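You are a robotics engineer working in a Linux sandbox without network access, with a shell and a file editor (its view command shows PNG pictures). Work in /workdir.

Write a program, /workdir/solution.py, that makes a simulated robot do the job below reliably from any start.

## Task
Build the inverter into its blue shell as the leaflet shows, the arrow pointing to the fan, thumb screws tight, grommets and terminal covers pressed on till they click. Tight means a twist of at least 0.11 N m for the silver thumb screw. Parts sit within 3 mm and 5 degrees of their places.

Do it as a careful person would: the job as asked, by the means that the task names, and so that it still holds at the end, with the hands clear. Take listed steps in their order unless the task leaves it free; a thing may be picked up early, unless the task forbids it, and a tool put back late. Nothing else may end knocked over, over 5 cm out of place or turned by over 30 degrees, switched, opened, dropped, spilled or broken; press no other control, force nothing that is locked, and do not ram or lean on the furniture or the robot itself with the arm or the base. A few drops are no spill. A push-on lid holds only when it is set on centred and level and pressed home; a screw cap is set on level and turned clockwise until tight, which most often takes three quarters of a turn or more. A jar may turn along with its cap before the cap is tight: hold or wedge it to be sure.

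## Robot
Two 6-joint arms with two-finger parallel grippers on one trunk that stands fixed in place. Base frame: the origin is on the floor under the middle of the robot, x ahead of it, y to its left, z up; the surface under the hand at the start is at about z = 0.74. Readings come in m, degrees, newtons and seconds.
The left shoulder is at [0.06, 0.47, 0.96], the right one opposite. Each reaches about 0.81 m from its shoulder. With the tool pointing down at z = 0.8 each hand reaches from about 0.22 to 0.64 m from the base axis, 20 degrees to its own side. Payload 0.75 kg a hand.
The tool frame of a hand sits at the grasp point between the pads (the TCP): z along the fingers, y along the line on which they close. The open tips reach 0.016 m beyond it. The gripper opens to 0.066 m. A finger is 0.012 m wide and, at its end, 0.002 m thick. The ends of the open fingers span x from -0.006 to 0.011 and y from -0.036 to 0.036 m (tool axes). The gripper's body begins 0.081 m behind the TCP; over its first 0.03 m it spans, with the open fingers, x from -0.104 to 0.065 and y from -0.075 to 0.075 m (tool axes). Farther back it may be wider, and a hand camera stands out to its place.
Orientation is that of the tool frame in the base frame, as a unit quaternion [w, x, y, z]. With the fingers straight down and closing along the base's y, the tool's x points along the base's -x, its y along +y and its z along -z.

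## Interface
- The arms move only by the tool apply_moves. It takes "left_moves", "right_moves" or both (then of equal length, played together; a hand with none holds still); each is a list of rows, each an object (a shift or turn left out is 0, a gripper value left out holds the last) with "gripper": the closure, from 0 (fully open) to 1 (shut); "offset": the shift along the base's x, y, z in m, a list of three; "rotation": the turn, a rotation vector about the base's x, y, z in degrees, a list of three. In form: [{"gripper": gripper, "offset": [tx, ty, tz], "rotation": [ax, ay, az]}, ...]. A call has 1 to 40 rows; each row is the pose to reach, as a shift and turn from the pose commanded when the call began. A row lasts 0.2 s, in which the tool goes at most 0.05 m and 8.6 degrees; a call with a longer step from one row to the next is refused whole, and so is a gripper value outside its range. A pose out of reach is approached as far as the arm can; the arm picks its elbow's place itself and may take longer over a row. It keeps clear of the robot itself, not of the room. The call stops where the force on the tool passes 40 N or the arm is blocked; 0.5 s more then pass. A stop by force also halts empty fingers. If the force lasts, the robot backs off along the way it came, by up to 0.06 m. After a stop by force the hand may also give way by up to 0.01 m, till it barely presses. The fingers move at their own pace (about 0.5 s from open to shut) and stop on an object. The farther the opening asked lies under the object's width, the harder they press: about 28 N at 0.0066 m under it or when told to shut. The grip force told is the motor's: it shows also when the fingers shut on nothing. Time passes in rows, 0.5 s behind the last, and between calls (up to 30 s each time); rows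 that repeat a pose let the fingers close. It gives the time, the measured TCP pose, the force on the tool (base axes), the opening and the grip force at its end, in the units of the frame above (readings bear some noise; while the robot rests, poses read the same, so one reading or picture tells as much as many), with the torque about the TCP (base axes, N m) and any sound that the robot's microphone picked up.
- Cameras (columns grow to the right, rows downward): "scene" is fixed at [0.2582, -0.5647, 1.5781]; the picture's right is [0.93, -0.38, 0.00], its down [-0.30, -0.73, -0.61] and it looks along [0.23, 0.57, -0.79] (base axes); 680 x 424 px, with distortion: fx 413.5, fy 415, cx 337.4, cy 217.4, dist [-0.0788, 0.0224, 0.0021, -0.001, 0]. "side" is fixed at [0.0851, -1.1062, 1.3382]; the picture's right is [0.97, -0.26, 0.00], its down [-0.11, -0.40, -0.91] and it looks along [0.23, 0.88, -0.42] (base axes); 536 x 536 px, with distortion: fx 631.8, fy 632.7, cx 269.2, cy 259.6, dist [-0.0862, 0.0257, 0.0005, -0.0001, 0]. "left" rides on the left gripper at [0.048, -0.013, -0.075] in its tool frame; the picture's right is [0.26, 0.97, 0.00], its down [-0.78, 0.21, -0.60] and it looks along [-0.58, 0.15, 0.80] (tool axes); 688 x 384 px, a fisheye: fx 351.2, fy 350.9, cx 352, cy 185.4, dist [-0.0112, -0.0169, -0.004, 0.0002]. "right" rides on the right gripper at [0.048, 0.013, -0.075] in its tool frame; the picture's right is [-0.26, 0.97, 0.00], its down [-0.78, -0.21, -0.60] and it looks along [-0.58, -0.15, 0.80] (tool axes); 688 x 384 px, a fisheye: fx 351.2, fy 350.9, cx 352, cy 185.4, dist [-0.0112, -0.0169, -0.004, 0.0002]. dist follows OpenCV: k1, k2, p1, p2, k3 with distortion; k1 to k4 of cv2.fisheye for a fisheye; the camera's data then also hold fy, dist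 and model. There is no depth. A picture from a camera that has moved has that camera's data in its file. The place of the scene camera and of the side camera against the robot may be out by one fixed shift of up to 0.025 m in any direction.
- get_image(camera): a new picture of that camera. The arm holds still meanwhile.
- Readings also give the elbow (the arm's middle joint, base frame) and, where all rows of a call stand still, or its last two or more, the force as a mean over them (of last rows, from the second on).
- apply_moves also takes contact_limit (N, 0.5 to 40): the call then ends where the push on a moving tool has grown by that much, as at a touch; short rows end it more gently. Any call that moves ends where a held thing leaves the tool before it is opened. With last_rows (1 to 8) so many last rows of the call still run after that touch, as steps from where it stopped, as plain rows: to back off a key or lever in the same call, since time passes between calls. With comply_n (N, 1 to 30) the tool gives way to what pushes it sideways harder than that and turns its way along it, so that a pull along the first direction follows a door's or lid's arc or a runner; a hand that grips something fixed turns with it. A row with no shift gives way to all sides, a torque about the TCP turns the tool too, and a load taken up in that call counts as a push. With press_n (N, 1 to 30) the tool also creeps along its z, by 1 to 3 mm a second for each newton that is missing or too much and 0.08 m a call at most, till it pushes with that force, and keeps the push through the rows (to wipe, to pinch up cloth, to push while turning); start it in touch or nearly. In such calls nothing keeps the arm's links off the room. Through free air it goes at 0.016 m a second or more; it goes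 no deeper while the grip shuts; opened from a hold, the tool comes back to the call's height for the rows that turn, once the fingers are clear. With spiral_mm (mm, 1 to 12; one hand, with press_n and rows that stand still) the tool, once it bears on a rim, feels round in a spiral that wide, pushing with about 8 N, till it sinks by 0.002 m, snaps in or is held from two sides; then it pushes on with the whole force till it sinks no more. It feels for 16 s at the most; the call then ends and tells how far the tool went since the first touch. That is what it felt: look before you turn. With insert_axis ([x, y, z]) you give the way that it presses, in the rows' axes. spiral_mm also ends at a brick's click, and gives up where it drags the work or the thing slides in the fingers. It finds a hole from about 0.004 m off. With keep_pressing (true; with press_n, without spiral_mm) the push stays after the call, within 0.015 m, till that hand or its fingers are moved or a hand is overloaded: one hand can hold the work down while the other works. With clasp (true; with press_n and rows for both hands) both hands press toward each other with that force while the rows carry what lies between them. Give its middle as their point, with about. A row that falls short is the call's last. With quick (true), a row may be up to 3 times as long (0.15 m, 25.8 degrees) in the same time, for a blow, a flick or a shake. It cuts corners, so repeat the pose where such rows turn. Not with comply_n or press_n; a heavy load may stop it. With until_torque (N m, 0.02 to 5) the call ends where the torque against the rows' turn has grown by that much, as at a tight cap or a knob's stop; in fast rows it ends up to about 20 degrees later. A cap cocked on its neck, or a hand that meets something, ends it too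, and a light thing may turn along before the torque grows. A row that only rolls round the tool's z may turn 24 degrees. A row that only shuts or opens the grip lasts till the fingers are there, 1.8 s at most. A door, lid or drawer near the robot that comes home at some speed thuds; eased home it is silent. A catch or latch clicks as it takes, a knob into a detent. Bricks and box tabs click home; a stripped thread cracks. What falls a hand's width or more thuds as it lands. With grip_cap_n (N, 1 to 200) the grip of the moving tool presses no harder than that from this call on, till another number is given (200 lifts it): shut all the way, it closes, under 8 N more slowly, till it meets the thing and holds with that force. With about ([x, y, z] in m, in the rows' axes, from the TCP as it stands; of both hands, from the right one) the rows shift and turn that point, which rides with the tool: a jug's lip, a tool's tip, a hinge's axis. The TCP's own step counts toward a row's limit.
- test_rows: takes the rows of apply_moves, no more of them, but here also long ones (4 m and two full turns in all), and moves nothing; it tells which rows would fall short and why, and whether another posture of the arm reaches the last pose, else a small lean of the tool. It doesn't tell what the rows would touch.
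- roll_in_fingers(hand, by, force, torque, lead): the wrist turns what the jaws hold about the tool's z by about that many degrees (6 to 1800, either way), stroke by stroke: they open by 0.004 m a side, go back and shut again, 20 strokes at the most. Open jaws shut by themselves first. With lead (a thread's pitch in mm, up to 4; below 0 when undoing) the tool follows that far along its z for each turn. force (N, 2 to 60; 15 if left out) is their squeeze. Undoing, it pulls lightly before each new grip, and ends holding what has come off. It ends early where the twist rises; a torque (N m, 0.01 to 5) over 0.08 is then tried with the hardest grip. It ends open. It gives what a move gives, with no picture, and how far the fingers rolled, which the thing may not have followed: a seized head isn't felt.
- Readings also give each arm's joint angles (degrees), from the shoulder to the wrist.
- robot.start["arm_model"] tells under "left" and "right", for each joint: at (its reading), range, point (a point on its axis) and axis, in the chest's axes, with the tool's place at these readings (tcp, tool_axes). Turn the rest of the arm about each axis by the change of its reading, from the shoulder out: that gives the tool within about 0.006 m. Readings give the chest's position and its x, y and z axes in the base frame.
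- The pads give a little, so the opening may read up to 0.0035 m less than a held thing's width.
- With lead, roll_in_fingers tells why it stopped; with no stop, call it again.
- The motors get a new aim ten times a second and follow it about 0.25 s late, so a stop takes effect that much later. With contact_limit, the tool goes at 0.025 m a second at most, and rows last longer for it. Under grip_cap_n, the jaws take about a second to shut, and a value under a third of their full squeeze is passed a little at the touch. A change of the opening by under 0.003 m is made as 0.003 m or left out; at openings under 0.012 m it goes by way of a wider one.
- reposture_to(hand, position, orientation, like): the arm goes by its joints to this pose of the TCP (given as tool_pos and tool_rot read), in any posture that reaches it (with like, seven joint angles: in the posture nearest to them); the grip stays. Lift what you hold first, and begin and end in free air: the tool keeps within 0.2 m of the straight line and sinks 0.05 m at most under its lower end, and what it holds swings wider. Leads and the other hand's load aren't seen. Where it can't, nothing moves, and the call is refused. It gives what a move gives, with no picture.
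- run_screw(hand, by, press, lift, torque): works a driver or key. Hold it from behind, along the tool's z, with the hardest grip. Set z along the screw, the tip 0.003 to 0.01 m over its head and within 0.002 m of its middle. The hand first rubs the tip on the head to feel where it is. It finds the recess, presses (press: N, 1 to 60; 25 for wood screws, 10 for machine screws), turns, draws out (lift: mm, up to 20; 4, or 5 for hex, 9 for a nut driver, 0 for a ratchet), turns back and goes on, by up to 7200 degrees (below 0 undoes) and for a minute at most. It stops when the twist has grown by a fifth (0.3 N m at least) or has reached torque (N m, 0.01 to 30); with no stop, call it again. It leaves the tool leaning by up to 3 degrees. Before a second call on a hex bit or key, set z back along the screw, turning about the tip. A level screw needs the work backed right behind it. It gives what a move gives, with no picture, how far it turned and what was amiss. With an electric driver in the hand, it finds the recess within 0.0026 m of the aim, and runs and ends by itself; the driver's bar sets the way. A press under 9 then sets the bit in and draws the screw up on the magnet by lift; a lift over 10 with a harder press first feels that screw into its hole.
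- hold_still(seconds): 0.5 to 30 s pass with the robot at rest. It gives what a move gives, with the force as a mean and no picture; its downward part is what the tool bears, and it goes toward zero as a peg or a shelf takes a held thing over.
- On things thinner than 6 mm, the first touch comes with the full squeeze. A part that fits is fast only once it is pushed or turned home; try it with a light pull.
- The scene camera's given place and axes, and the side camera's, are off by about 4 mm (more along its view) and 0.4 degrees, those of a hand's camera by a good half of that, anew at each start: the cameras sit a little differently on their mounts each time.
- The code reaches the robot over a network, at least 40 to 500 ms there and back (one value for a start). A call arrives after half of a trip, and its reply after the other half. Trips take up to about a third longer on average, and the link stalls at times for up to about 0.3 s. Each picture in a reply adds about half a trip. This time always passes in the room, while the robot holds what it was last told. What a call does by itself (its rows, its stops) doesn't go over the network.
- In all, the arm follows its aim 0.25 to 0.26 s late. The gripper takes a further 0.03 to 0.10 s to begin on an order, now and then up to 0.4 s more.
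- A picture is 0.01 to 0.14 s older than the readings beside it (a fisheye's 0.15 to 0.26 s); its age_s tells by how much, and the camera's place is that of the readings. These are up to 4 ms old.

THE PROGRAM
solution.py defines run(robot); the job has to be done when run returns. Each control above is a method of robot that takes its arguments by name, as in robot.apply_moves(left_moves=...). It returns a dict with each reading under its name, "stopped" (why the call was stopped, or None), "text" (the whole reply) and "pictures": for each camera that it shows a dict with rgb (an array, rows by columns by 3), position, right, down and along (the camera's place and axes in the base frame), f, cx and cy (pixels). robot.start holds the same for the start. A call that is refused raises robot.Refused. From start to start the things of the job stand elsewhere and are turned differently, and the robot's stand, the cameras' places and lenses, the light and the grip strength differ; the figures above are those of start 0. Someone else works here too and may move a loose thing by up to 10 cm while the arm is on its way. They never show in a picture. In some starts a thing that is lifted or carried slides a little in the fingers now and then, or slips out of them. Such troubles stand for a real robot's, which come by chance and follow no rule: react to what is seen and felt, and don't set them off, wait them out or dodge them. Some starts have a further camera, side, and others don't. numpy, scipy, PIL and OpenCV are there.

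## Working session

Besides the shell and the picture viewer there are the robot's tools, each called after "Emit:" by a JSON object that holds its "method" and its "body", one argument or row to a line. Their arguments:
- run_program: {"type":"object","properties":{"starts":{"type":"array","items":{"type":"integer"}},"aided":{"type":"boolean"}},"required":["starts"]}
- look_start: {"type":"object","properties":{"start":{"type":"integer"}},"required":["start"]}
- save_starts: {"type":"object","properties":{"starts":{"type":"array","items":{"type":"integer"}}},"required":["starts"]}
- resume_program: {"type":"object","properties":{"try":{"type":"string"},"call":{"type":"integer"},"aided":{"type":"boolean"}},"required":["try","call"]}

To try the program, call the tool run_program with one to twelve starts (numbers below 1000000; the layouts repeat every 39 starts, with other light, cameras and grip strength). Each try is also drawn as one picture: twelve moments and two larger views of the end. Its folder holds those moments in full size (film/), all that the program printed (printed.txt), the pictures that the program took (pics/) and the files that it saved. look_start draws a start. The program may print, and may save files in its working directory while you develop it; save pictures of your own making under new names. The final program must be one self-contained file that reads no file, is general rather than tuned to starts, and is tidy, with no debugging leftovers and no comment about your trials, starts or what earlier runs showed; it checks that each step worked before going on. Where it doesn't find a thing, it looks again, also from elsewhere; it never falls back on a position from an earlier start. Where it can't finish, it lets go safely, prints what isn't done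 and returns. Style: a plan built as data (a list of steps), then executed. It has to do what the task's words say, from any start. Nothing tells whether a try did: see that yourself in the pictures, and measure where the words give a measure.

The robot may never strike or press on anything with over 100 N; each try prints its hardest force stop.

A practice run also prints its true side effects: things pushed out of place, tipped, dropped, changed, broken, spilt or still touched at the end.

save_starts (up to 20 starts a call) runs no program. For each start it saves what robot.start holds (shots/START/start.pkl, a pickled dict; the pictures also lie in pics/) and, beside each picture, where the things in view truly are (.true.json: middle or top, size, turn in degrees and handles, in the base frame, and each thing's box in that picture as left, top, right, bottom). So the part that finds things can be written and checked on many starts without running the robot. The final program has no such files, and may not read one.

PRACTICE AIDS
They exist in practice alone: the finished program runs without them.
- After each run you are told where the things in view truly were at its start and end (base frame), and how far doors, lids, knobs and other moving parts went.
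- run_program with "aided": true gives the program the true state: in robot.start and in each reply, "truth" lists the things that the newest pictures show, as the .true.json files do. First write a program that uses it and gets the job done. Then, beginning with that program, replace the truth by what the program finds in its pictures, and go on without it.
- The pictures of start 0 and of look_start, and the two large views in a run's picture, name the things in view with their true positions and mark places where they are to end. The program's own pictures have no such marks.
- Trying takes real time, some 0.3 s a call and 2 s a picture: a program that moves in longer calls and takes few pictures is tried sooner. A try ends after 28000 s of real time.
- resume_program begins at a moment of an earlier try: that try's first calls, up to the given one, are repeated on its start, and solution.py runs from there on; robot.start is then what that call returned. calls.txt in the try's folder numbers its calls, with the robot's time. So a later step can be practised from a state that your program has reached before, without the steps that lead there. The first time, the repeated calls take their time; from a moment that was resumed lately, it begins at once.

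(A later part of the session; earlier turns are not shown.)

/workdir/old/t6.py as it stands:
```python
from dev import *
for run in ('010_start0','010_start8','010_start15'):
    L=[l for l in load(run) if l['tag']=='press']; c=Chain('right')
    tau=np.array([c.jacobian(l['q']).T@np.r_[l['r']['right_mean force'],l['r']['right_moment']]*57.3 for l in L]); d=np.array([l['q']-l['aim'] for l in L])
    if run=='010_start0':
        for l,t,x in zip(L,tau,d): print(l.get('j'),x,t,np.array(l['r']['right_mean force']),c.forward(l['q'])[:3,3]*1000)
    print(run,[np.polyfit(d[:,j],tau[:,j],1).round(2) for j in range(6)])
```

```bash
cd /workdir && cat src/m_stance.py src/n_skill.py src/o_fit.py src/p_plan.py; cat dry.py; cat lay.py; cat v/d2.txt
```

```text
# ---------------------------------------------------------------- choosing where the case stands

Move = namedtuple("Move", "cost sweep leg")  # sweep: the poses that the case passes through
YAWS = np.arange(0, 360, 15)
UPPER_SEAT = shift(z=0.03)
FIN_GRASPS = [g._replace(T=UPPER_SEAT @ g.T) for x in (0, -45, 45) for g in pinches((x, 0, 42), (Y, -Y), 41.6, 8, spare=14)]


def levelled(T):
    return flat(T[0, 3], T[1, 3], heading(T[:3, 0]))


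def free_seats(cell, step):
    return [seat for seat in step.seats if not any(t.seat is seat for t in cell.things)]


def loose(cell, kind):
    return [t for t in cell.all(kind) if t.seat is None]


def tightness(clearance):
    return np.where(clearance < 0.008, np.inf, np.maximum(0, 1 - clearance / 0.025))


def in_the_way(thing, poses):
    """Whether a small part lies too near the case in each of many poses."""
    x, y = np.abs(np.einsum("nij,ni->jn", poses[:, :2, :2], thing.middle[:2] - poses[:, :2, 3]))
    return (thing.parent is None) & ((x < 0.143) & (y < 0.07) | (x < 0.118) & (y < 0.095))


class Stances:
    """The poses in which the case has room on the bench, and what the steps of the job cost in each."""

    def __init__(self, cell):
        self.cell, self.tables = cell, {}
        xs, ys = np.arange(0.3, 0.66, 0.01), np.arange(-0.36, 0.37, 0.02)
        poses = level_poses(xs, ys, YAWS)
        clearance = Floor([(t.shape, t.pose) for t in cell.things if not t.kind.grasps] + cell.bounds).clearance(LOWER.shape, poses)
        free = np.isfinite(tightness(clearance))
        index = np.where(free, np.cumsum(free) - 1, -1).reshape(len(xs), len(ys), len(YAWS))
        self.poses, self.tight, self.yaw = poses[free], tightness(clearance[free]), np.nonzero(index >= 0)[2]
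        index = np.pad(index, ((1, 1), (1, 1), (0, 0)), constant_values=-1)
        pairs = np.hstack([(index.ravel(), np.roll(index, way, (0, 1, 2)).ravel()) for way in itertools.product((-1, 0, 1), repeat=3) if any(way)])
        self.neighbours = pairs[:, (pairs >= 0).all(axis=0)]

    def seat_costs(self, step, seat, poses):
        """What filling a seat costs with the case in each of some poses, for each arm and grasp."""
        grasps = step.kind.grasps
        cost = np.full((len(poses), 2, len(grasps)), np.inf)
        for at in step.kind.alike(seat)[:step.kind.sides:1 + step.kind.small]:
            for k, grasp in enumerate(grasps):
                if steepness(grasp) <= step.steepest and (at @ grasp.T)[2, 2] < -0.35:
                    snug = crowding(grasp, at, [(LOWER.shape, np.eye(4))]) if step.kind is GROMMET else 0
                    cost[..., k] = np.minimum(cost[..., k], snug + reach_costs(self.cell, [grasp], poses @ at)[..., 0])
        return cost + reach_costs(self.cell, FIN_GRASPS, poses).min(axis=2)[:, ::-1, None] / 2 if step.steadied else cost

    def prices(self, steps, stuck):
        """What the rest of the job costs if the case stays where it is for now, and if it is first moved to each stance.

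        Also returns what is in the way at each stance. The steps are gone through backwards, allowing for later moves.
        """
        cell, now = self.cell, levelled(self.cell.one(LOWER).pose)
        yaw = np.r_[self.yaw, round(heading(now[:3, 0]) / 15) % len(YAWS)]
        turning = np.abs(wrap(YAWS[:, None] - YAWS))
        onward, hindrance, light = 0, self.tight, False
        for step in steps[::-1]:
            parts, seats = loose(cell, step.kind), free_seats(cell, step)
            for part in parts:
                if part.kind.small:
                    hindrance = hindrance + np.where(in_the_way(part, self.poses), np.inf if part in stuck else 1.5, 0)
                elif part.parent is None:
                    hindrance = hindrance + tightness(Floor([(part.shape, part.pose)]).clearance(LOWER.shape, self.poses))
            held = Relay(cell, parts, resting_sites(cell, parts)).holds(vetted=step is steps[0])
            costs = []
            for seat in seats:
                if id(seat) not in self.tables:
                    self.tables[id(seat)] = self.seat_costs(step, seat, self.poses)
                costs.append((np.vstack([self.tables[id(seat)], self.seat_costs(step, seat, now[None])]) + held).min(axis=(1, 2)))
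            light |= step.kind is BOARD
            for left, cost in enumerate(np.sort(np.minimum(costs, 50), axis=0)[::-1], 1):
                value = cost + onward
                arriving = value[:-1] + hindrance
                best = np.array([arriving[self.yaw == k].min(initial=np.inf) for k in range(len(YAWS))])
                moving = 1.5 + turning / 500 if light else 2 + turning / 60
                if step.kind is SCREW and left == len(step.seats):
                    moving = moving + 10  # the upper shell is not fast yet
                onward = np.minimum(value, (moving + best).min(axis=1)[yaw])
        return value[-1], arriving, hindrance

    def lift(self, prices):
        """The best way to carry the case to a stance."""
        cell, case = self.cell, self.cell.one(LOWER)
        best = np.argsort(prices)[:400]
        sites = resting_sites(cell, [case])
        goals = [Site(T, np.inf, cell.bench, FLAT_ENTRY, LOWER.rests[0]) for T in self.poses[best]]
        cost, legs = Relay(cell, [case], sites + goals).way(np.r_[np.full(len(sites), np.inf), prices[best] + 1.2])
        return Move(cost, np.array([leg.place for leg in legs]), legs[0]) if legs else None

    def drag(self, prices, hindrance):
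        """The best way to slide the case to a stance; its leg goes as far as one grasp and a straight line allow."""
        cell, case = self.cell, self.cell.one(LOWER)
        closed = not loose(cell, UPPER)
        scenery = cell.scenery([case, cell.one(UPPER)] if closed else [case])
        grasps = [g._replace(cost=g.cost + 2 * crowding(g, case.pose, scenery)) for g in (FIN_GRASPS if closed else LOWER.grasps)]
        poses = np.vstack([self.poses, levelled(case.pose)[None]])
        yaws = np.degrees(np.arctan2(poses[:, 1, 0], poses[:, 0, 0]))

        def length(a, b):
            return np.hypot(np.linalg.norm(poses[a, :2, 3] - poses[b, :2, 3], axis=-1) / 0.2, wrap(yaws[a] - yaws[b]) / 60)

        here = len(self.poses)
        near = np.flatnonzero(length(here, np.arange(here)) < 0.25)
        a, b = np.hstack([self.neighbours, (np.full(len(near), here), near)])
        toll = length(a, b) * (1 + 0.3 * (reach_costs(cell, grasps, self.poses).min(axis=(1, 2)) + hindrance))[b]
        graph = coo_matrix((toll, (a, b)), (here + 1,) * 2).tocsr()
        far, before = dijkstra(graph, indices=here, return_predecessors=True, limit=100)
        path = [(far[:-1] + prices).argmin()]
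        cost = 1.5 + far[path[0]] + prices[path[0]]
        while np.isfinite(cost) and before[path[-1]] != here:
            path.append(before[path[-1]])
        floor = Floor(cell.scenery([t for t in cell.things if t.kind.small or t in cell.riders(case)]) + cell.bounds)
        for node in path if np.isfinite(cost) else ():
            line = np.array([blend(poses[here], poses[node], t) for t in np.linspace(0, 1, 16)])
            clearance = floor.clearance(LOWER.shape, line)
            worst = reach_costs(cell, grasps, line).max(axis=0)
            arm, k = np.unravel_index(worst.argmin(), worst.shape)
            if worst.min() < (3 if node != path[-1] else 8) and clearance.min() >= min(0.007, clearance[0] - 0.002):
                site = Site(line[-1], 0, cell.bench, None, LOWER.rests[0])
                return Move(cost, np.vstack([line[1:], poses[path]]), Leg(case, cell.arms[arm], grasps[k], line[0], site, line[-1]))
        return None

    def move(self, steps, stuck):
        """The move of the case that best serves the steps to come, or None if it had better stay."""
        stay, prices, hindrance = self.prices(steps, stuck)
        if stay < prices.min() + 1.2 or steps[0].kind is SCREW and len(loose(self.cell, SCREW)) == SCREW.count and stay < 50:
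            return None
        move = self.lift(prices) if loose(self.cell, BOARD) else self.drag(prices, hindrance)
        return move if move and move.cost < stay else None


# ---------------------------------------------------------------- picking up and putting down

TIPS = pose(PINCH) @ turn(X, 180)
SHORT = 0.0025  # how far above an entry a part is lined up
LINER_LEAN = shift(y=-0.034) @ turn(X, 6) @ shift(y=0.034)  # leaves room for a finger between the liner and the wall


def sight(cell, arm, thing):
    """Observe a thing that ought to be in view, and give it up for lost if it is not."""
    if thing not in cell.observe(arm, thing).fits and thing.seat is None:
        thing.lose()
        raise Trouble("the %s is not where it was" % thing.name)


def close_in(cell, leg):
    """Bring the open fingers round a thing and shut them."""
    arm, thing, grasp = leg.arm, leg.thing, leg.grasp
    thing.respin(inv(thing.pose) @ leg.pick if thing.kind.sides > 1 else np.eye(4))

    def goal(short):
        return thing.pose @ grasp.T @ shift(z=-short)

    planned = goal(0)
    cell.travel(arm, goal(0.04), grasp.opening)
    for short, pace in ((0.015, 0.025), (0, 0.006)):
        sight(cell, arm, thing)
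        if max(np.divide(gap_between(planned, goal(0)), (0.012, 14))) > 1:
            raise Trouble("the %s lies otherwise than it seemed" % thing.name)
        arm.glide(goal(short), pace=pace, free=short > 0)
    arm.settle(goal(0) @ TIPS, TIPS, (1.0, 1.0, 0.7, 1.5, 1.5, 1.5), tries=4)
    arm.grip(0)
    if not holds(arm, grasp):
        arm.grip(grasp.opening)
        arm.glide(arm.tool.pose @ shift(z=-0.04), free=False)
        thing.loosen(thing.play())
        raise Trouble("the fingers did not shut on the %s as they should" % thing.name)


def holds(arm, grasp):
    return min(grasp.width - 2, 0.85 * grasp.width - 1) < arm.gap < grasp.width + 1.2


def pick(cell, leg):
    """Take hold of a thing and lift it."""
    arm, thing, pinch = leg.arm, leg.thing, leg.grasp.T @ pose(PINCH)
    close_in(cell, leg)
    slid = twist(inv(thing.pose @ pinch) @ arm.tool.pose @ pose(PINCH)) * (1, 0, 1, 0, 1, 0)
    held = pose(PINCH) @ inv(untwist(slid)) @ inv(pinch)
    thing.put(arm.tool, held, carried(inv(held) @ pose(PINCH), doubt([1.2, 0.4, 1.2], [1.5, 3, 1.5])))
    arm.load, arm.grasp = thing, leg.grasp
    arm.glide(shift(z=0.03) @ arm.tool.pose, pace=0.012, free=False)
    check_load(cell, arm)


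def check_load(cell, arm, *doubted):
    """Observe, and make sure that the hand still holds its part."""
    thing = arm.load
    seen = thing in cell.observe(arm, *doubted).fits
    if not holds(arm, arm.grasp) or (not seen and arm.grasp.width < 2):
        arm.unload()
        thing.lose()
        raise Trouble("the %s has left the fingers" % thing.name)


class Berth:
    """A held part and the place that it is going to."""

    def __init__(self, cell, leg, lean=np.eye(4)):
        self.cell, self.arm, self.thing, self.site, self.lean = cell, leg.arm, leg.thing, leg.site, lean
        self.host, self.entry, self.place, self.opening = leg.site.host, leg.site.entry, leg.place, leg.grasp.opening

    @property
    def lead(self):
        return self.thing.T @ self.entry.lead

    @property
    def off(self):
        """The part's twist from its place."""
        return twist(inv(self.host.pose @ self.place @ self.lean) @ self.thing.pose)

    def goal(self, height):
        """The tool's pose with the part that far out of its place."""
        return self.host.pose @ self.place @ shift(z=height) @ self.lean @ inv(self.thing.T)

    def look(self):
        check_load(self.cell, self.arm, self.cell.one(LOWER))

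    def approach(self):
        self.cell.travel(self.arm, self.goal(self.entry.heights[0] + self.entry.hover))
        self.look()

    def enter(self, height):
        """Line the part up over a height at which it may catch, and take it a little way past."""
        arm = self.arm
        arm.glide(self.goal(height + 0.006), pace=0.012, free=height == self.entry.heights[0])
        for _ in range(1 + (self.site.entry is not FLAT_ENTRY)):
            self.look()
            arm.settle(self.goal(height) @ self.lead, self.lead, self.entry.slack, SHORT)
        arm.advance(self.lead, min(SHORT + 0.003, self.off[2] + 0.001))

    def sink(self, depth):
        """Ease the part down to a height. Tells whether it got there."""
        for height in np.linspace(self.off[2], depth, 2 + int(abs(self.off[2] - depth) / 0.009))[1:]:
            self.arm.glide(self.goal(height), pace=0.003, free=False)
            if self.off[2] > max(height, 0) + 0.004:
                return False
        self.look()
        return self.off[2] < max(depth, 0) + 0.002

    def back_out(self):
        self.arm.glide(self.goal(self.entry.heights[0] + 0.012), pace=0.006, free=False)

    def insert(self, depth=-0.001):
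        self.approach()
        for _ in range(5):
            for height in self.entry.heights:
                self.enter(height)
            if self.sink(depth):
                return
            self.back_out()
        raise Trouble("the %s does not go in" % self.thing.name)

    def let_go(self, opening=None):
        """Open the fingers, draw back and look at the part."""
        arm, thing, rest = self.arm, self.thing, self.site.rest
        arm.play([arm.lead(arm.q, 0)] * 2)
        arm.grip(opening or self.opening)
        arm.unload()
        if rest:
            thing.lie(self.host.pose @ self.place, rest, *((3, 5) if self.host is self.cell.bench else (1, 1)))
        else:
            thing.put(self.host, self.place @ untwist(self.off * (1, 1, 1, 0, 0, 1) * (self.lean[2, 2] == 1)), doubt(0, 0))
            thing.loosen(thing.leeway(1, 1))
        arm.glide(arm.tool.pose @ shift(z=-0.035), pace=0.012, free=False)
        self.lean = np.eye(4)
        return thing in self.cell.observe(arm, thing).fits


def anchored(leg):
    """The leg with its place told in the frame of the site's host, so that it follows what is learnt of the host."""
    return leg._replace(place=inv(leg.site.host.pose) @ leg.place)


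def shift_part(cell, leg):
    """Carry a part to a site where it rests."""
    leg = anchored(leg)
    pick(cell, leg)
    berth = Berth(cell, leg)
    berth.insert()
    berth.let_go()


def fetch(cell, step):
    """Get a part for a step into the hand that can build it in, by way of other sites if need be. Returns the last leg."""
    parts, host = loose(cell, step.kind), cell.one(step.host)
    for _ in range(5):
        sites = resting_sites(cell, parts)
        goals = [Site(host.pose @ inv(host.seat) @ seat, np.inf, host, step.entry, None) for seat in free_seats(cell, step)]
        _, legs = Relay(cell, parts, sites + goals, step.steepest).way(np.r_[np.full(len(sites), np.inf), np.zeros(len(goals))])
        if not legs:
            break
        if len(legs) == 1:
            leg = anchored(legs[0])
            pick(cell, leg)
            return leg
        shift_part(cell, legs[0])
        parts = [legs[0].thing]
    raise Trouble("there is no way to bring the %s" % step.kind.name)


def set_aside(cell, thing, sweep):
    """Take a small part out of the way of the case, best to where both hands reach it. Tells whether there was a way."""
    sites = resting_sites(cell, [thing])
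    kept = [(LOWER.shape, T) for T in sweep]
    relay = Relay(cell, [thing], sites)
    reach = np.minimum.reduceat(relay.cost.min(axis=2), relay.first)[1:]
    apart = Floor(kept).clearance(thing.shape, np.array([site.T for site in sites])) if sites else np.zeros(0)
    in_strip = np.array([site.host is not cell.bench for site in sites])
    _, legs = relay.way(relay.fees[1:] + np.where(in_strip, 0, np.where(apart < 0.02, np.inf, 3 + np.minimum(reach, 3).sum(axis=1) / 2 - np.minimum(apart, 0.08) / 0.04)))
    if legs:
        shift_part(cell, legs[0])
    return bool(legs)


def slide(cell, leg):
    """Drag the case along the bench."""
    arm, case = leg.arm, leg.thing
    close_in(cell, leg)
    try:
        for _ in range(3):
            hold = inv(case.pose) @ arm.tool.pose
            path, way = arm.line(leg.place @ hold, 0.012), (leg.place @ hold - arm.tool.pose)[:3, 3]
            if path is None:
                break
            pull = arm.yielding(3.5 * unit(way), PINCH)
            arm.run([aim + pull for aim in arm.aims_for(path)[:-1]])
            arm.run([arm.lead(arm.q, 0)] * 2)
            case.lie(levelled(arm.tool.pose @ inv(hold)), case.rest, 3, 3)
            cell.observe(arm, case)
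            if max(np.divide(gap_between(case.pose, leg.place), (0.005, 4))) < 1:
                break
    finally:
        arm.grip(leg.grasp.opening)
    case.loosen(case.leeway([1.5, 1.5, 0], [0, 0, 1]))
    arm.glide(arm.tool.pose @ shift(z=-0.05), pace=0.012, free=False)
    sight(cell, arm, case)


def stand_case(cell, stances, steps):
    """Move the case, as far as that helps, to where the hands reach what comes next."""
    stuck = []
    for _ in range(14):
        move = stances.move(steps, stuck)
        if move is None:
            return
        blocking = [t for t in cell.things if t.kind.small and in_the_way(t, move.sweep).any()]
        if blocking:
            stuck += [] if set_aside(cell, blocking[0], move.sweep) else blocking[:1]
        else:
            (shift_part if move.leg.site.entry else slide)(cell, move.leg)
press_grommet=lay_liner=set_in=close_case=drive_screw=press_cover=None


# ---------------------------------------------------------------- the job

@dataclass(eq=False)
class Step:
    """Fill each of the `seats` (poses in the lower shell's frame) with a part of a kind.

    `host` is the part that it fits to; `steepest` limits the grasp's tilt; `steadied` asks for the other hand on the case.
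    """
    text: str
    kind: Kind
    seats: list
    entry: Entry
    skill: callable
    host: Kind = LOWER
    steepest: int = 90
    steadied: bool = False


BOARD_SEAT = shift(z=0.0068)
FAN_SEAT, OUTLET_SEAT = shift(-0.113, 0, 0.003) @ turn(Z, -90), shift(0.113, 0, 0.003) @ turn(Z, 90)
END_ENTRY = Entry((0.0266,), 0.04, np.eye(4), (0.35, 0.7, 1.2, 1.5, 0.6, 0.8))
COVER_ENTRY = Entry((0.017,), 0.025, shift(z=-0.0095), (0.4, 0.4, 1.2, 1.5, 1.5, 9))
PLAN = [
    Step("press the grommets into the flanges", GROMMET, [shift(a * 0.07, b * 0.061, 0.0128) for a, b in CORNERS],
         Entry((0.0084,), 0.03, shift(z=-0.0127), (0.5, 0.5, 1.2, 2, 2, 9)), press_grommet, steepest=30),
    Step("lay the liner in the lower shell", LINER, [shift(z=0.003)],
         Entry((0.008,), 0.06, np.eye(4), (0.6, 0.8, 1.2, 1.5, 1, 0.8)), lay_liner),
    Step("set the circuit board on the liner", BOARD, [BOARD_SEAT],
         Entry((0.023, 0.003), 0.045, np.eye(4), (0.5, 0.7, 1.2, 1, 0.6, 0.5)), set_in),
    Step("lay the thermal pad on the heat sink", PAD, [BOARD_SEAT @ shift(-0.022, 0.0298, 0.049)],
         Entry((0.0,), 0.03, np.eye(4), (0.7, 0.6, 1.2, 2, 1.5, 1.2)), set_in, host=BOARD),
    Step("slide the fan end in at the arrow's head", FAN, [FAN_SEAT], END_ENTRY, set_in),
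    Step("slide the outlet end in", OUTLET, [OUTLET_SEAT], END_ENTRY, set_in),
    Step("put the upper shell on", UPPER, [UPPER_SEAT], Entry((0.029,), 0.03, np.eye(4), (0.6, 0.35, 1.2, 1, 0.5, 0.25)), close_case),
    Step("screw the thumb screws tight", SCREW, [UPPER_SEAT @ shift(a * 0.101, b * 0.0375, 0.0385) for a, b in CORNERS],
         Entry((0.01,), 0.025, SCREW_TIP, (0.35, 0.35, 1.2, 1, 1, 9)), drive_screw, steepest=0),
] + [
    Step("press the %s on" % kind.name, kind, [FAN_SEAT @ shift(x, -0.0185, 0.042) @ turn(X, 90)], COVER_ENTRY, press_cover,
         host=FAN, steadied=True) for kind, x in ((RED_COVER, 0.0271), (BLACK_COVER, -0.0271))
]
from lay import *
import copy
rng=np.random.default_rng(0)
def make(s):
    class R: start=start_of(s)
    cell=Cell(R); L,(dx,dy)=layout(s)
    for k,T in L:
        t=cell.add(k); rest=k.rests[0]
        if k is SCREW: T=T@turn(Z,90) if abs(T[2,0])>.5 else T
        if k is GROMMET and s==17 and T[2,3]<.752: T=flat(T[0,3],T[1,3],30)@k.rests[1].T; rest=k.rests[1]
        t.lie(T,rest,1,1)
    cell.bounds=[(Shape([box(*sd,(-1,0),'any') for sd in (((0,(.235+dx)*1e3),(-900,900)),((0,1000),(-900,(dy-.49)*1e3)),((0,1000),((dy+.53)*1e3,900)))],20.),shift(z=TABLE)),(leaflet(),flat(.70+dx,dy,0))]
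    f=Floor(cell.scenery()+cell.bounds); r=np.random.default_rng(s)
    P=np.array([flat(.42+dx+.08*a,-.1+dy+.08*b)@RED_COVER.rests[0].T for a,b in r.normal(size=(200,2))]); T=P[np.flatnonzero(f.clearance(RED_COVER.shape,P)>.015)[0]]
    cell.add(RED_COVER).lie(T,RED_COVER.rests[0],1,1); cell.one(LOWER).seat=np.eye(4)
    return cell
LOG=[]; PICS=[]
def snap(cell,txt): PICS.append(draw([(t.shape,t.pose) for t in cell.things]+cell.bounds[1:],txt,280))
def eff(leg,T): return float(reach_costs(CELL,[leg.grasp],T[None])[0,CELL.arms.index(leg.arm),0])
def shift_part(cell,leg):
    LOG.append(f"[{leg.thing.name.split()[-1][:3]}{leg.arm.side[0].upper()}>{'strip' if leg.site.host is not cell.bench else '%.2f,%.2f'%tuple(leg.place[:2,3])}{'/%.0f'%heading(leg.place[:3,0]) if leg.thing.kind is LOWER else ''} {eff(leg,leg.pick):.1f},{eff(leg,leg.place):.1f}]")
    leg.thing.lie(leg.place,leg.site.rest,1,1)
    if leg.thing.kind is LOWER: snap(cell,'lift')
def slide(cell,leg):
    LOG.append(f"<drag{leg.arm.side[0].upper()} {leg.place[0,3]:.2f},{leg.place[1,3]:.2f}/{heading(leg.place[:3,0]):.0f} {eff(leg,leg.pick):.1f},{eff(leg,leg.place):.1f}>"); leg.thing.lie(leg.place,leg.site.rest,1,1); snap(cell,'drag')
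def pick(cell,leg): pass
import dev; dev.shift_part,dev.slide,dev.pick=shift_part,slide,pick
def dry(s):
    global CELL
    t0=time.time(); CELL=cell=make(s); LOG.clear(); PICS.clear(); snap(cell,str(s)); st=Stances(cell); steps=list(PLAN); worst=0
    try:
        while steps:
            step=steps[0]
            stand_case(cell,st,steps); leg=fetch(cell,step); T=leg.site.host.pose@leg.place
            a,b=eff(leg,leg.pick),eff(leg,T); worst=max(worst,a,b)
            LOG.append(f"{step.kind.name[:3] if not step.kind is SCREW else 'scr'}{leg.arm.side[0].upper()}{steepness(leg.grasp) or ''}"+(f":{a:.1f},{b:.1f}" if max(a,b)>1 else ''))
            th=leg.thing; th.put(leg.site.host,leg.place,doubt(1,1)); th.rest=None
            th.seat=min(free_seats(cell,step),key=lambda S:norm((cell.one(LOWER).pose@S-T)[:3,3]))
            if not free_seats(cell,step): steps.pop(0)
    except Trouble as e: LOG.append('TROUBLE '+str(e)); snap(cell,str(e))
    print(s,f'N={len(st.poses)} {time.time()-t0:.0f}s worst={worst:.1f}',' '.join(LOG),flush=True)
    snap(cell,'end'); cv2.imwrite(f'v/dry{s}.png',np.hstack(PICS))
if __name__=='__main__':
    for s in sys.argv[1:]: dry(int(s))
from dev import *
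from tab import truth
exec(open('exp/aid.py').read().split('KINDS=')[0])
KIND={'lower':LOWER,'upper':UPPER,'fan':FAN,'outlet':OUTLET,'board':BOARD,'liner':LINER,'pad':PAD,'grommet':GROMMET,'screw':SCREW,'cover':BLACK_COVER}
def layout(s):
    out=[]
    for t in truth(s):
        k=[k for k in KIND if k in t['name']][0]; out.append((KIND[k],true_pose(t)))
    dx,dy=[T for k,T in out if k is LINER][0][:2,3]-(.475,.295)
    out+=[(STRIP,flat(.31+dx,.02+dy,90)),(RACK,flat(.52+dx,-.2385+dy)),(STAND,flat(.51+dx,.295+dy,-90))]
    return out,(dx,dy)
def draw(items,title='',sc=400):
    im=np.full((int(.72*sc),int(1.2*sc),3),235,np.uint8)
    px=lambda P:np.c_[(0.6-P[:,1])*sc,(0.85-P[:,0])*sc].round().astype(np.int32)
    col={'blue':(200,80,0),'green':(0,130,0),'pale':(150,220,200),'pink':(200,150,255),'black':(0,0,0),'silver':(128,128,128),'wood':(60,130,190),'red':(0,0,255),'yellow':(0,220,255)}
    for y in (.47,-.47):
        for r in (.585,.70): cv2.circle(im,tuple(map(int,px(np.array([[.06,y]]))[0])),int(r*sc),(190,190,190),1)
    for sh,T in sorted(items,key=lambda i:i[0].paints[0]!='wood'):
        for so in sh.solids:
            if so.paint in col and (so is sh.solids[0] or so.paint in('yellow','blue','red')): cv2.fillConvexPoly(im,cv2.convexHull(px(apply(T,so.corners))),col[so.paint])
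            elif len(sh.solids)<=3 and so.paint=='any': cv2.polylines(im,[cv2.convexHull(px(apply(T,so.corners)))],True,(0,0,0))
    cv2.putText(im,title,(4,14),0,.45,(0,0,200),1); cv2.rectangle(im,(0,0),(im.shape[1]-1,im.shape[0]-1),(0,0,0)); return im
if __name__=='__main__':
    ims=[]
    for s in range(39):
        L,d=layout(s); ims.append(draw([(k.shape,T) for k,T in L],f'{s} {d[0]:.2f},{d[1]:.2f} n={len(L)}',300))
    ims+=[ims[0]*0]
    cv2.imwrite('v/lay.png',np.vstack([np.hstack(ims[i:i+5]) for i in range(0,40,5)]))
0 N=3111 34s worst=1.0 [sheL>0.43,0.04/75 0.1,0.1] groL groL groR groL linL cirL15 theL fanR [covR>0.28,-0.12 0.0,0.0] <dragL 0.45,-0.02/105 0.7,0.7> <dragR 0.45,-0.04/105 0.7,0.7> outR20 uppR [scrR>strip 0.6,1.1] scrR [scrR>strip 0.9,1.1] scrR [scrR>strip 1.7,1.1] scrL [scrR>0.62,-0.40 0.0,0.0] [scrR>strip 0.6,1.1] scrL redR35:0.4,1.0 blaR45
10 N=2796 26s worst=0.5 groL [groR>0.38,-0.17 0.1,0.1] [sheL>0.56,0.00/180 0.3,0.3] groR [sheL>0.55,0.08/120 0.3,0.4] [sheL>0.52,0.02/90 0.1,0.1] groR [scrR>strip 0.4,0.9] [sheR>0.56,-0.02/30 0.3,0.6] groR [sheR>0.55,0.04/0 0.4,0.8] linL15 cirL30 [padL>0.42,0.30 0.6,0.6] theL15 fanR20 <dragR 0.55,0.04/0 1.1,1.1> <dragR 0.55,0.04/0 1.1,1.1> <dragR 0.55,0.04/0 1.1,1.1> <dragR 0.55,0.04/0 1.1,1.1> <dragR 0.55,0.04/0 1.1,1.1> <dragR 0.55,0.04/0 1.1,1.1> <dragR 0.55,0.04/0 1.1,1.1> <dragR 0.55,0.04/0 1.1,1.1> <dragR 0.55,0.04/0 1.1,1.1> <dragR 0.55,0.04/0 1.1,1.1> <dragR 0.55,0.04/0 1.1,1.1> <dragR 0.55,0.04/0 1.1,1.1> <dragR 0.55,0.04/0 1.1,1.1> <dragR 0.55,0.04/0 1.1,1.1> TROUBLE there is no way to bring the outlet end
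```

```bash
cd /workdir && cat dev.py build.py exp/hook.py exp/aid.py t6.py; ls exp runs | head -120
```

```text
import os; os.environ["OMP_NUM_THREADS"]=os.environ["OPENBLAS_NUM_THREADS"]="1"
import pickle,glob,json,os,sys,time
for _f in sorted(glob.glob('/workdir/src/*.py')): exec(compile(open(_f).read(),_f,'exec'))
from mont import montage
np.set_printoptions(linewidth=200,precision=2,suppress=True)
def load(run,name='log'): return pickle.load(open(glob.glob(f'/workdir/runs/{run}*/{name}.pkl')[0],'rb'))
def overlay(view,items,scale=2,crop=None,gamma=0.75):
    im=(255*(view.rgb[:,:,::-1]/255.)**gamma).astype(np.uint8)
    im=cv2.resize(im,None,fx=scale,fy=scale,interpolation=cv2.INTER_CUBIC)
    cols=[(0,0,255),(0,255,0),(255,0,255),(0,255,255),(255,255,0)]
    for k,(shape,T) in enumerate(items):
        Tc=inv(view.T)@T
        idx=shape.outline(inv(Tc)[:3,3]); P=apply(Tc,shape.samples[idx,:3]); uv=view.pixels(P[P[:,2]>.01])
        for u,v in (uv+.5)*scale-.5:
            if -5<u<1e4 and -5<v<1e4: cv2.circle(im,(int(round(u)),int(round(v))),0 if scale<2.5 else 1,cols[k%5],-1)
    if crop is not None:
        x0,y0,x1,y1=[int(c*scale) for c in crop]; im=im[y0:y1,x0:x1]
    return np.ascontiguousarray(im)
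def crop_at(v,p,half=50,scale=3,items=()):
    u,w=np.clip(v.project(np.array(p)).astype(int),half,v.size-half)
    return overlay(v,items,scale,(u-half,w-half,u+half,w+half))
def rect(v,F,o,ax,ay,x,y,res=5,gamma=.6,step=10):
    xs=np.arange(x[0],x[1],1/res); ys=np.arange(y[1],y[0],-1/res); P=np.array(o)+xs[None,:,None]*np.array(ax)+ys[:,None,None]*np.array(ay)
    uv=v.project(apply(F,P*MM)).astype(np.float32); im=cv2.remap(v.rgb[:,:,::-1].copy(),uv[...,0],uv[...,1],cv2.INTER_CUBIC); im=(255*(im/255.)**gamma).astype(np.uint8)
    for a in range(-400,400,step):
        for b in range(-400,400,step):
            if x[0]<a<x[1] and y[0]<b<y[1]: cv2.circle(im,(int((a-x[0])*res),int((y[1]-b)*res)),1,(0,255,255),-1)
        if x[0]<a<x[1]: cv2.putText(im,str(a),(int((a-x[0])*res)-10,im.shape[0]-4),0,.35,(0,255,0),1)
        if y[0]<a<y[1]: cv2.putText(im,str(a),(1,int((y[1]-a)*res)+4),0,.35,(0,255,0),1)
    return im
def tune(make,params,obs,fixed=(),rounds=(4,3,2,2),prior=1.0,verbose=True):
    """obs: list of dict(view,T,spread[,guess,extra]); joint fit of the dims and each pose (Schur)"""
    P=dict(params); names=[k for k in P if k not in fixed]; P0=dict(P)
    for o in obs: o.setdefault('guess',o['T'].copy())
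    for reach in rounds:
        H=np.eye(len(names))/prior**2/25; b=np.array([P0[k]-P[k] for k in names])/prior**2/25; cov=[]
        sh=make(**P); S=sh.samples; D=[]
        for k in names:
            s2=make(**{**P,k:P[k]+0.01}); d=np.zeros((len(S),3))
            for si,(a,c) in enumerate(zip(sh.solids,s2.solids)):
                dc=(c.corners-a.corners)/0.01
                if not np.abs(dc).max()>1e-9 or not a.drawn: continue
                rows=np.flatnonzero(S[:,13]==si); j=0
                for e in a.edges:
                    cnt=max(1,round(norm(e[1]-e[0])/sh.spacing)); t=((np.arange(cnt)+.5)/cnt)[:,None]
                    i0=np.abs(a.corners-e[0]).sum(1).argmin(); i1=np.abs(a.corners-e[1]).sum(1).argmin()
                    d[rows[j:j+cnt]]=dc[i0]*(1-t)+dc[i1]*t; j+=cnt
            D.append(d)
        D=np.array(D)
        for o in obs:
            v=o['view']
            f=fit_shape(v,sh,o['guess'],o['spread'],(reach,),start=o['T'],hidden_by=o.get('hid',())); o['T']=f.T; o['cover']=f.cover; cov.append(f.cover)
            sa=inv(v.T)@f.T; e=find_edges(v,sh,sa,reach,[(a,inv(v.T)@b_) for a,b_ in o.get('hid',())])
            if len(e.index)<6: continue
            miss,J=edge_misfit(v,sa,e); sc=max(.6,reach/3); w=e.weights/(1+(miss/sc)**2)**2
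            Jd=np.einsum('knj,nj->nk',D[:,e.index],J[:,:3])
            pr=np.linalg.inv(o['spread']); A=pr+J.T@(w[:,None]*J); B=J.T@(w[:,None]*Jd); g=J.T@(w*miss)-pr@twist(inv(o['guess'])@f.T)
            H+=Jd.T@(w[:,None]*Jd)-B.T@np.linalg.solve(A,B); b+=Jd.T@(w*miss)-B.T@np.linalg.solve(A,g)
        st=np.linalg.solve(H,b)
        for k,s in zip(names,st): P[k]+=s
    sd=np.sqrt(np.diag(np.linalg.inv(H)))
    if verbose: print('cover',np.round(np.percentile(cov,[0,10,50,90]),2),', '.join(f'{k}={P[k]:.2f}'+(f'(±{s:.1f})' if s>.15 else '') for k,s in zip(names,sd)))
    return P
def read_pic(path):
    p=json.load(open(path[:-3]+'json')); p['rgb']=cv2.imread(path)[:,:,::-1].copy(); return p
def start_of(s): return pickle.load(open(f'/workdir/shots/{s}/start.pkl','rb'))
def obs(run,n):
    d=pickle.load(open(glob.glob(f'/workdir/runs/{run}*/o{n:03d}.pkl')[0],'rb')); p=dict(d['pic']); p['rgb']=cv2.imdecode(p['rgb'],1)
    v=View(p); v.T=d['T']; v.things=d['things']; v.gap=d['gap']; v.M=d['M']; v.side=d['side']; v.load=d['load']; v.note=d.get('note'); v.tool=d.get('tool'); v.n=n
    w,h=v.size; rays=v.rays(np.stack(np.meshgrid(np.arange(1,w,3),np.arange(1,h,3)),-1))
    hid=(fingers(round(v.gap*2)/2).cast(v.M[:3,3],rays@v.M[:3,:3].T)[1]>=0)|(rays[:,2]<.5)
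    v.clear=1-cv2.dilate(cv2.resize(hid.reshape((h+1)//3,-1).astype(np.uint8),(w,h),interpolation=cv2.INTER_NEAREST),np.ones((5,5),np.uint8)); return v
def all_obs(run): return [obs(run,int(f[-7:-4])) for f in sorted(glob.glob(f'/workdir/runs/{run}*/o???.pkl'))]
def poses(v,k): return [T for n,T in v.things if n==k]
def survey_log(s,run='027'):
    d=pickle.load(open(f'/workdir/runs/{run}_start{s}/log.pkl','rb'))
    for l in d['log']: l['pic']=dict(l['pic'],rgb=cv2.imdecode(l['pic']['rgb'],1))
    for k,p in d['start']['pictures'].items(): p['rgb']=cv2.imdecode(p['rgb'],1)
    return d
def replay(s,run='027'):
    d=survey_log(s,run)
    class R: start=d['start']
    cell=Cell(R); calibrate(cell); shots=[]
    for l in d['log'][1:]:
        a=cell.arms[l['side']=='right']; a.read(l['reply']); v=a.take(l['pic']); v.arm,v.reply=a,l['reply']; shots.append(v)
    tr={(t['name'],tuple(t['centre'])):t for l in d['log'] for t in l['truth']}
    return cell,shots,list(tr.values())

def calibrated(s):
    cell,V,tr=replay(s); c=pickle.load(open(f'/workdir/v/cal{s}.pkl','rb')); K={k.name:k for k in globals().values() if isinstance(k,Kind)}
    for v,T in zip(V,c['T']): v.T=T
    return V,tr,[(n,K[n].shape,T) for n,T in c['things']],[(Shape([Solid(o,'any') for o in sh]),T) for sh,T in c['B']]
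import sys,glob
"""build.py [extra files]: concatenates src/*.py (all, or those before the letter given as -x) and extras into solution.py"""
args=sys.argv[1:]; upto='z'
if args and args[0].startswith('-'): upto=args.pop(0)[1]
s=''.join(open(f).read() for f in sorted(glob.glob('/workdir/src/*.py')) if f.split('/')[-1][0]<=upto)
for a in args: s+='\n\n'+open(a).read()
if args: s='import os; os.environ["OMP_NUM_THREADS"]=os.environ["OPENBLAS_NUM_THREADS"]="1"\n'+s
open('/workdir/solution.py','w').write(s); compile(s,'solution.py','exec'); print(len(s.splitlines()),'lines')
import pickle,time as _time
np.set_printoptions(linewidth=200,precision=2,suppress=True)
SIX=np.array([1e3,1e3,1e3,57.3,57.3,57.3])
NOTE=['']; COUNT=[0]; LOG=open('log.txt','w')
def say(*a):
    print(*a,file=LOG); LOG.flush()
def _overlay(view,items,scale=1.5):
    im=cv2.resize((255*(view.rgb[:,:,::-1]/255.)**.75).astype(np.uint8),None,fx=scale,fy=scale,interpolation=cv2.INTER_CUBIC)
    for shape,T,col in items:
        Tc=inv(view.T)@T; P=apply(Tc,shape.samples[shape.outline(inv(Tc)[:3,3]),:3]); uv=((view.pixels(P[P[:,2]>.01])+.5)*scale).astype(int)
        uv=uv[(uv>=0).all(1)&(uv<im.shape[1::-1]).all(1)]; im[uv[:,1],uv[:,0]]=col
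    return im
_observe=Cell.observe
def observe(self,arm,*a,**k):
    before={t:t.pose for t in self.things}; tool=arm.tool.pose
    v=_observe(self,arm,*a,**k); COUNT[0]+=1
    im=_overlay(v,[(t.shape,t.pose,(0,255,255) if t is arm.load else (0,255,0)) for t in v.fits]+[(t.shape,t.pose,(0,0,255)) for t in v.missed])
    cv2.putText(im,f'{COUNT[0]} {NOTE[0]} t={arm.reply["time"]} gap={arm.gap:.1f}',(5,im.shape[0]-8),0,.6,(255,255,255),1); cv2.imwrite(f'o{COUNT[0]:03d}.jpg',im,[1,88])
    def mv(t): return norm((apply(inv(arm.tool.pose)@t.pose,t.shape.middle)-apply(inv(tool)@before[t],t.shape.middle)))*1e3
    say(f' o{COUNT[0]} {arm.side[0]} '+' '.join(f'{t.name}:{f.cover:.2f}/{mv(t):.1f}' for t,f in v.fits.items() if t in before)+' | '+' '.join(f'{t.name}:{f.cover:.2f}({f.seen})' for t,f in v.missed.items() if f.seen>12))
    pickle.dump(dict(T=v.T,M=arm.camera.T,gap=arm.gap,side=arm.side,things=[(t.name,t.pose) for t in self.things],note=NOTE[0],tool=arm.tool.pose,load=arm.load and self.things.index(arm.load),pic=CALLS['pic']),open(f'o{COUNT[0]:03d}.pkl','wb')) if KEEP else 0
    return v
Cell.observe=observe
KEEP=True; CALLS={}
_take=Arm.take
def take(self,picture): CALLS['pic']=dict(picture,rgb=cv2.imencode('.webp',picture['rgb'],[64,101])[1]); return _take(self,picture)
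Arm.take=take
_read=Arm.read
def read(self,reply):
    _read(self,reply); known=('time','left','right','chest')
    extra=[l for l in reply['text'].split('\n') if l and not l.startswith(known)]
    extra=[l for l in extra if not l.startswith('stops so far')]
    if extra and reply['time']>0: say('   !!',reply['time'],' | '.join(extra)[:400])
Arm.read=read
def note(*a): NOTE[0]=' '.join(str(x) for x in a); say('==',NOTE[0])

_settle=Arm.settle
def settle(self,goal,spot,slack,short=0.0,**k):
    t0=self.reply['time']; N[0]=0; r=_settle(self,goal,spot,slack,short,**k); say(f'  settle n={N[0]} left={r:.2f}',-twist(inv(self.tool.pose@spot)@goal)*SIX); return r
Arm.settle=settle; N=[0]; _nudge=Arm.nudge
def nudge(self,step):
    q=self.q; _nudge(self,step); N[0]+=1; NUD.write(' '.join(f'{x:.3f}' for x in np.r_[N[0],step,self.q-q,self.bias,self.drag])+'\n'); NUD.flush()
Arm.nudge=nudge; NUD=open('nudges.txt','w')

_steer=Arm.steer; STE=open('steers.txt','w')
def steer(self,path,*a,**k):
    q=self.q; b=self.bias.copy(); d=self.drag.copy(); r=_steer(self,path,*a,**k); late=path[-1]-([q]+list(path))[len(path)//2]
    STE.write(self.side+' '+(self.load.name if self.load else '-')+' '+' '.join(f'{x:.3f}' for x in np.r_[path[-1],late,self.q-path[-1],b,d])+'\n'); STE.flush(); return r
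Arm.steer=steer

def watch(robot):
    g=robot.get_image
    def get_image(**k):
        r=g(**k); CALLS['truth']=r.get('truth',[]); return r
    try: robot.get_image=get_image
    except Exception as e: say('cannot wrap',e)
def true_near(name,p):
    c=[t for t in CALLS.get('truth',[]) if name in t['name']]
    if not c: return None
    t=min(c,key=lambda t:norm(np.array(t['centre'])-p[:3])); return t['centre'],t['yaw'],t['tilt']
def true_pose(t):
    """pose of a part's own frame from a truth entry (resting parts)"""
    n=t['name']; F=flat(*t['centre'][:2],t['yaw']); lo,hi=t['foot_top_z']
    if 'fan' in n: return F@shift(0,.0055,.003)
    if 'outlet' in n: return F@shift(0,-.006,.003)
    if 'board' in n: return F@turn(Z,-90)
    if 'liner' in n or 'upper' in n: return F@shift(z=lo-TABLE)
    if 'pad' in n: return F@shift(z=t['centre'][2]-TABLE)@turn(X,t['tilt'])
    if 'grommet' in n: return F@shift(z=lo-TABLE+.0127)
    if 'cover' in n: return F@shift(z=.0095)
    if 'screw' in n: return F@shift(-.0065,0,.0074)@turn(Y,-90)
    return F
KINDS={'lower':lower_shell,'upper':upper_shell,'fan':fan_end,'outlet':outlet_end,'board':circuit_board,'liner':liner,'pad':pad,'grommet':grommet,'screw':screw,'cover':lambda:cover('black')}
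def kind_of(t): return [k for k in KINDS if k in t['name']][0]
def setup(robot):
    if 'left' not in robot.start.get('pictures',{}) or 'right' not in robot.start['pictures']:
        seen={}; pics={}
        for c in ('scene','left','right'):
            r=robot.get_image(camera=c); pics.update(r['pictures']); seen.update({(t['name'],tuple(t['centre'])):t for t in r['truth']})
        for h in ('left','right'): r=robot.apply_moves(**{h+'_moves':[{'gripper':0}]*3})
        for c in ('left','right'): pics.update(robot.get_image(camera=c)['pictures'])
        robot.start=dict(r,pictures=pics,truth=list(seen.values()))
    cell=Cell(robot); calibrate(cell); P={}
    for t in robot.start['truth']:
        k=kind_of(t); th=cell.add(k,KINDS[k]()); th.rest_at(true_pose(t),5,.1 if k in('grommet','cover') else 2); P.setdefault(k,[]).append(th)
        if k in('fan','outlet'): th.loosen(doubt(1,[3,.3,.3]))
        if k=='pad': th.loosen(doubt(1,[10,.3,.3]))
        if k=='liner': th.loosen(doubt(1,.3))
    dx,dy=P['liner'][0].pose[:2,3]-(.475,.295)
    for n,f,T in (('strip',strip,flat(.31+dx,.02+dy,90)),('rack',rack,flat(.52+dx,-.2385+dy)),('stand',stand,flat(.51+dx,.295+dy,-90))):
        P[n]=[cell.add(n,f())]; P[n][0].rest_at(T,5,1)
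    
    for a in cell.arms: a.swing_to(a.joints_for(pointing(a,(0.33,-0.43*a.chain.sense,0.98)),EASY))
    note('calib')
    for a in cell.arms:
        cell.observe(a); c=P['lower'][0].pose[:3,3]*[1,1,0]
        for roll,z in ((90,.94),(-60,.91)):
            q=next(q for q in (a.joints_for(pointing(a,c+[0,0,z]+unit(a.chain.shoulder-c)*[k,k,0],15,roll),EASY) for k in (.06,.1,.14,.18)) if q is not None); cell.travel(a,q); cell.observe(a)
    return cell,P
def state(a,tag=''):
    say(f'  {tag} t={a.reply["time"]} tip={apply(a.tool.pose,PINCH)*1e3} F={a.force} gap={a.gap:.1f} grip={a.reply[a.side+"_grasp_force"]} bias={a.bias} drag={a.drag}')
def rel(th,T): return twist(inv(T)@th.pose)*SIX
from dev import *
exec(open('exp/aid.py').read().split('KINDS=')[0])
S=[int(a) for a in sys.argv[1:]] or [0,1,4,7,10,14,16,17,19,29,30,37]
def place(cell,kind,m,mm=10,deg=5):
    t=cell.add(kind.name,kind.shape); t.T=m.T; t.put(None,m.T,t.level_doubt([mm,mm,m.rest.rise],[m.rest.lean,m.rest.lean,deg if m.rest.turns>1 else .1])); return t
def again(cell,V,things):
    for v in V:
        v.arm.read(v.reply); v.q=v.arm.q
        for t in things:
            if norm((apply(t.pose,t.shape.middle)-v.T[:3,3])[:2])<.25: measure(v,t,t.shape,cell.screening(t,v.T[:3,3]))
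    for v in V: v.T=v.arm.chain.forward(v.q+v.arm.joints.offset)@v.arm.camera.T
for s in S:
    t0=time.time(); cell,V,tr=replay(s); out=[]
    def show(key,ms,n=1):
        c=[true_pose(t) for t in tr if key in t['name']]
        def err(m):
            if not c: return f'{m.T[0,3]:.2f},{m.T[1,3]:.2f}/{heading(m.T[:3,0]):.0f}'
            T=min(c,key=lambda T:norm((T-m.T)[:3,3])); ax=2 if key in('screw','grommet','cover') else 0
            return f'{norm((T-m.T)[:2,3])*1e3:.0f}/{angle_between(T[:3,ax],m.T[:3,ax]):.0f}'
        out.append(key[:2]+' '+','.join(f'{m.score:.2f}:{err(m)}' for m in ms[:n])+f'({ms[n].score:.2f})'*(len(ms)>n) if len(ms)>n else key[:2]+' '+','.join(f'{m.score:.2f}:{err(m)}' for m in ms))
    B=find_bounds(V); sc=lambda: cell.scenery()[:-1]+B
    for kind,key in ((LOWER,'lower'),(UPPER,'upper'),(LINER,'liner')):
        ms=search(V,kind,(.42,0),(.24,.62),sc()); show(key,ms); place(cell,kind,ms[0])
    again(cell,V,cell.things); t1=time.time(); B=find_bounds(V); 0 and out.append(str([B[0][0].solids[0].corners[:,0].max().round(3),B[0][0].solids[1].corners[:,1].max().round(3),B[0][0].solids[2].corners[:,1].min().round(3)]+[(T[:2,3].round(2),round(heading(T[:3,0]))) for _,T in B[1:]]).replace('np.float64','').replace('array',''))
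    for kind,key in ((BOARD,'board'),(FAN,'fan'),(OUTLET,'outlet'),(PAD,'pad')):
        ms=search(V,kind,(.47,0),(.28,.55),sc()); show(key,ms); place(cell,kind,ms[0])
    for kind,key in ((RACK,'rack'),(STAND,'stand')):
        c=cell.things[4 if kind is RACK else 2].pose[:3,3]
        ms=search(V,kind,c,.08,sc()); show(key,ms); ms and place(cell,kind,ms[0])
    ms=search(V,STRIP,(.42,0),(.24,.62),sc()); show('strip',ms); place(cell,STRIP,ms[0])
    again(cell,V,cell.things[3:])
    for kind,key,n in ((RED_COVER,'red',1),(BLACK_COVER,'cover',1),(GROMMET,'grommet',4),(SCREW,'screw',4)):
        hid=[(t.shape,t.pose) for t in cell.things if t.name!='strip' or kind is SCREW]+B
        ms=search(V,kind,(.48,0),(.31,.52),hid,n); show(key,ms,n)
        for m in ms[:n]: place(cell,kind,m)
    print(s,' '.join(out),f'{t1-t0:.0f}s {time.time()-t1:.0f}s',flush=True)
    pickle.dump(dict(T=[v.T for v in V],things=[(t.name,t.pose) for t in cell.things],B=[(([o.corners*1e3 for o in sh.solids]),T) for sh,T in B]),open(f'v/cal{s}.pkl','wb'))
exp:
aid.py
common.py
e1.py
e2.py
e3.py
e4.py
e5.py
e6.py
e7.py
e8.py
fine.py
hook.py
jit.py
old_arm.py
s1.py
views.py

runs:
003_start0
004_start0
005_start0
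006_start0
006_start1
006_start2
007_start15
007_start22
007_start8
008_start15
008_start8
009_start16
009_start8
010_start0
010_start15
010_start8
011_start27
011_start9
012_start19
012_start21
012_start28
013_start19
014_start12
014_start27
014_start30
014_start9
015_start27
016_start27
017_start27
018_start27
019_start27
020_start27
021_start27
022_start27
023_start27
024_start27
025_start27
026_start27
027_start0
027_start1
027_start10
027_start14
027_start16
027_start17
027_start19
027_start29
027_start30
027_start37
027_start4
027_start7
```

View /workdir/v/dry10.png

```text
read_image /workdir/v/dry10.png failed: ret.returncode=1, ret.stderr=b'convert: the picture is 7392x201 pixels; each side may be at most 4096\n'
```

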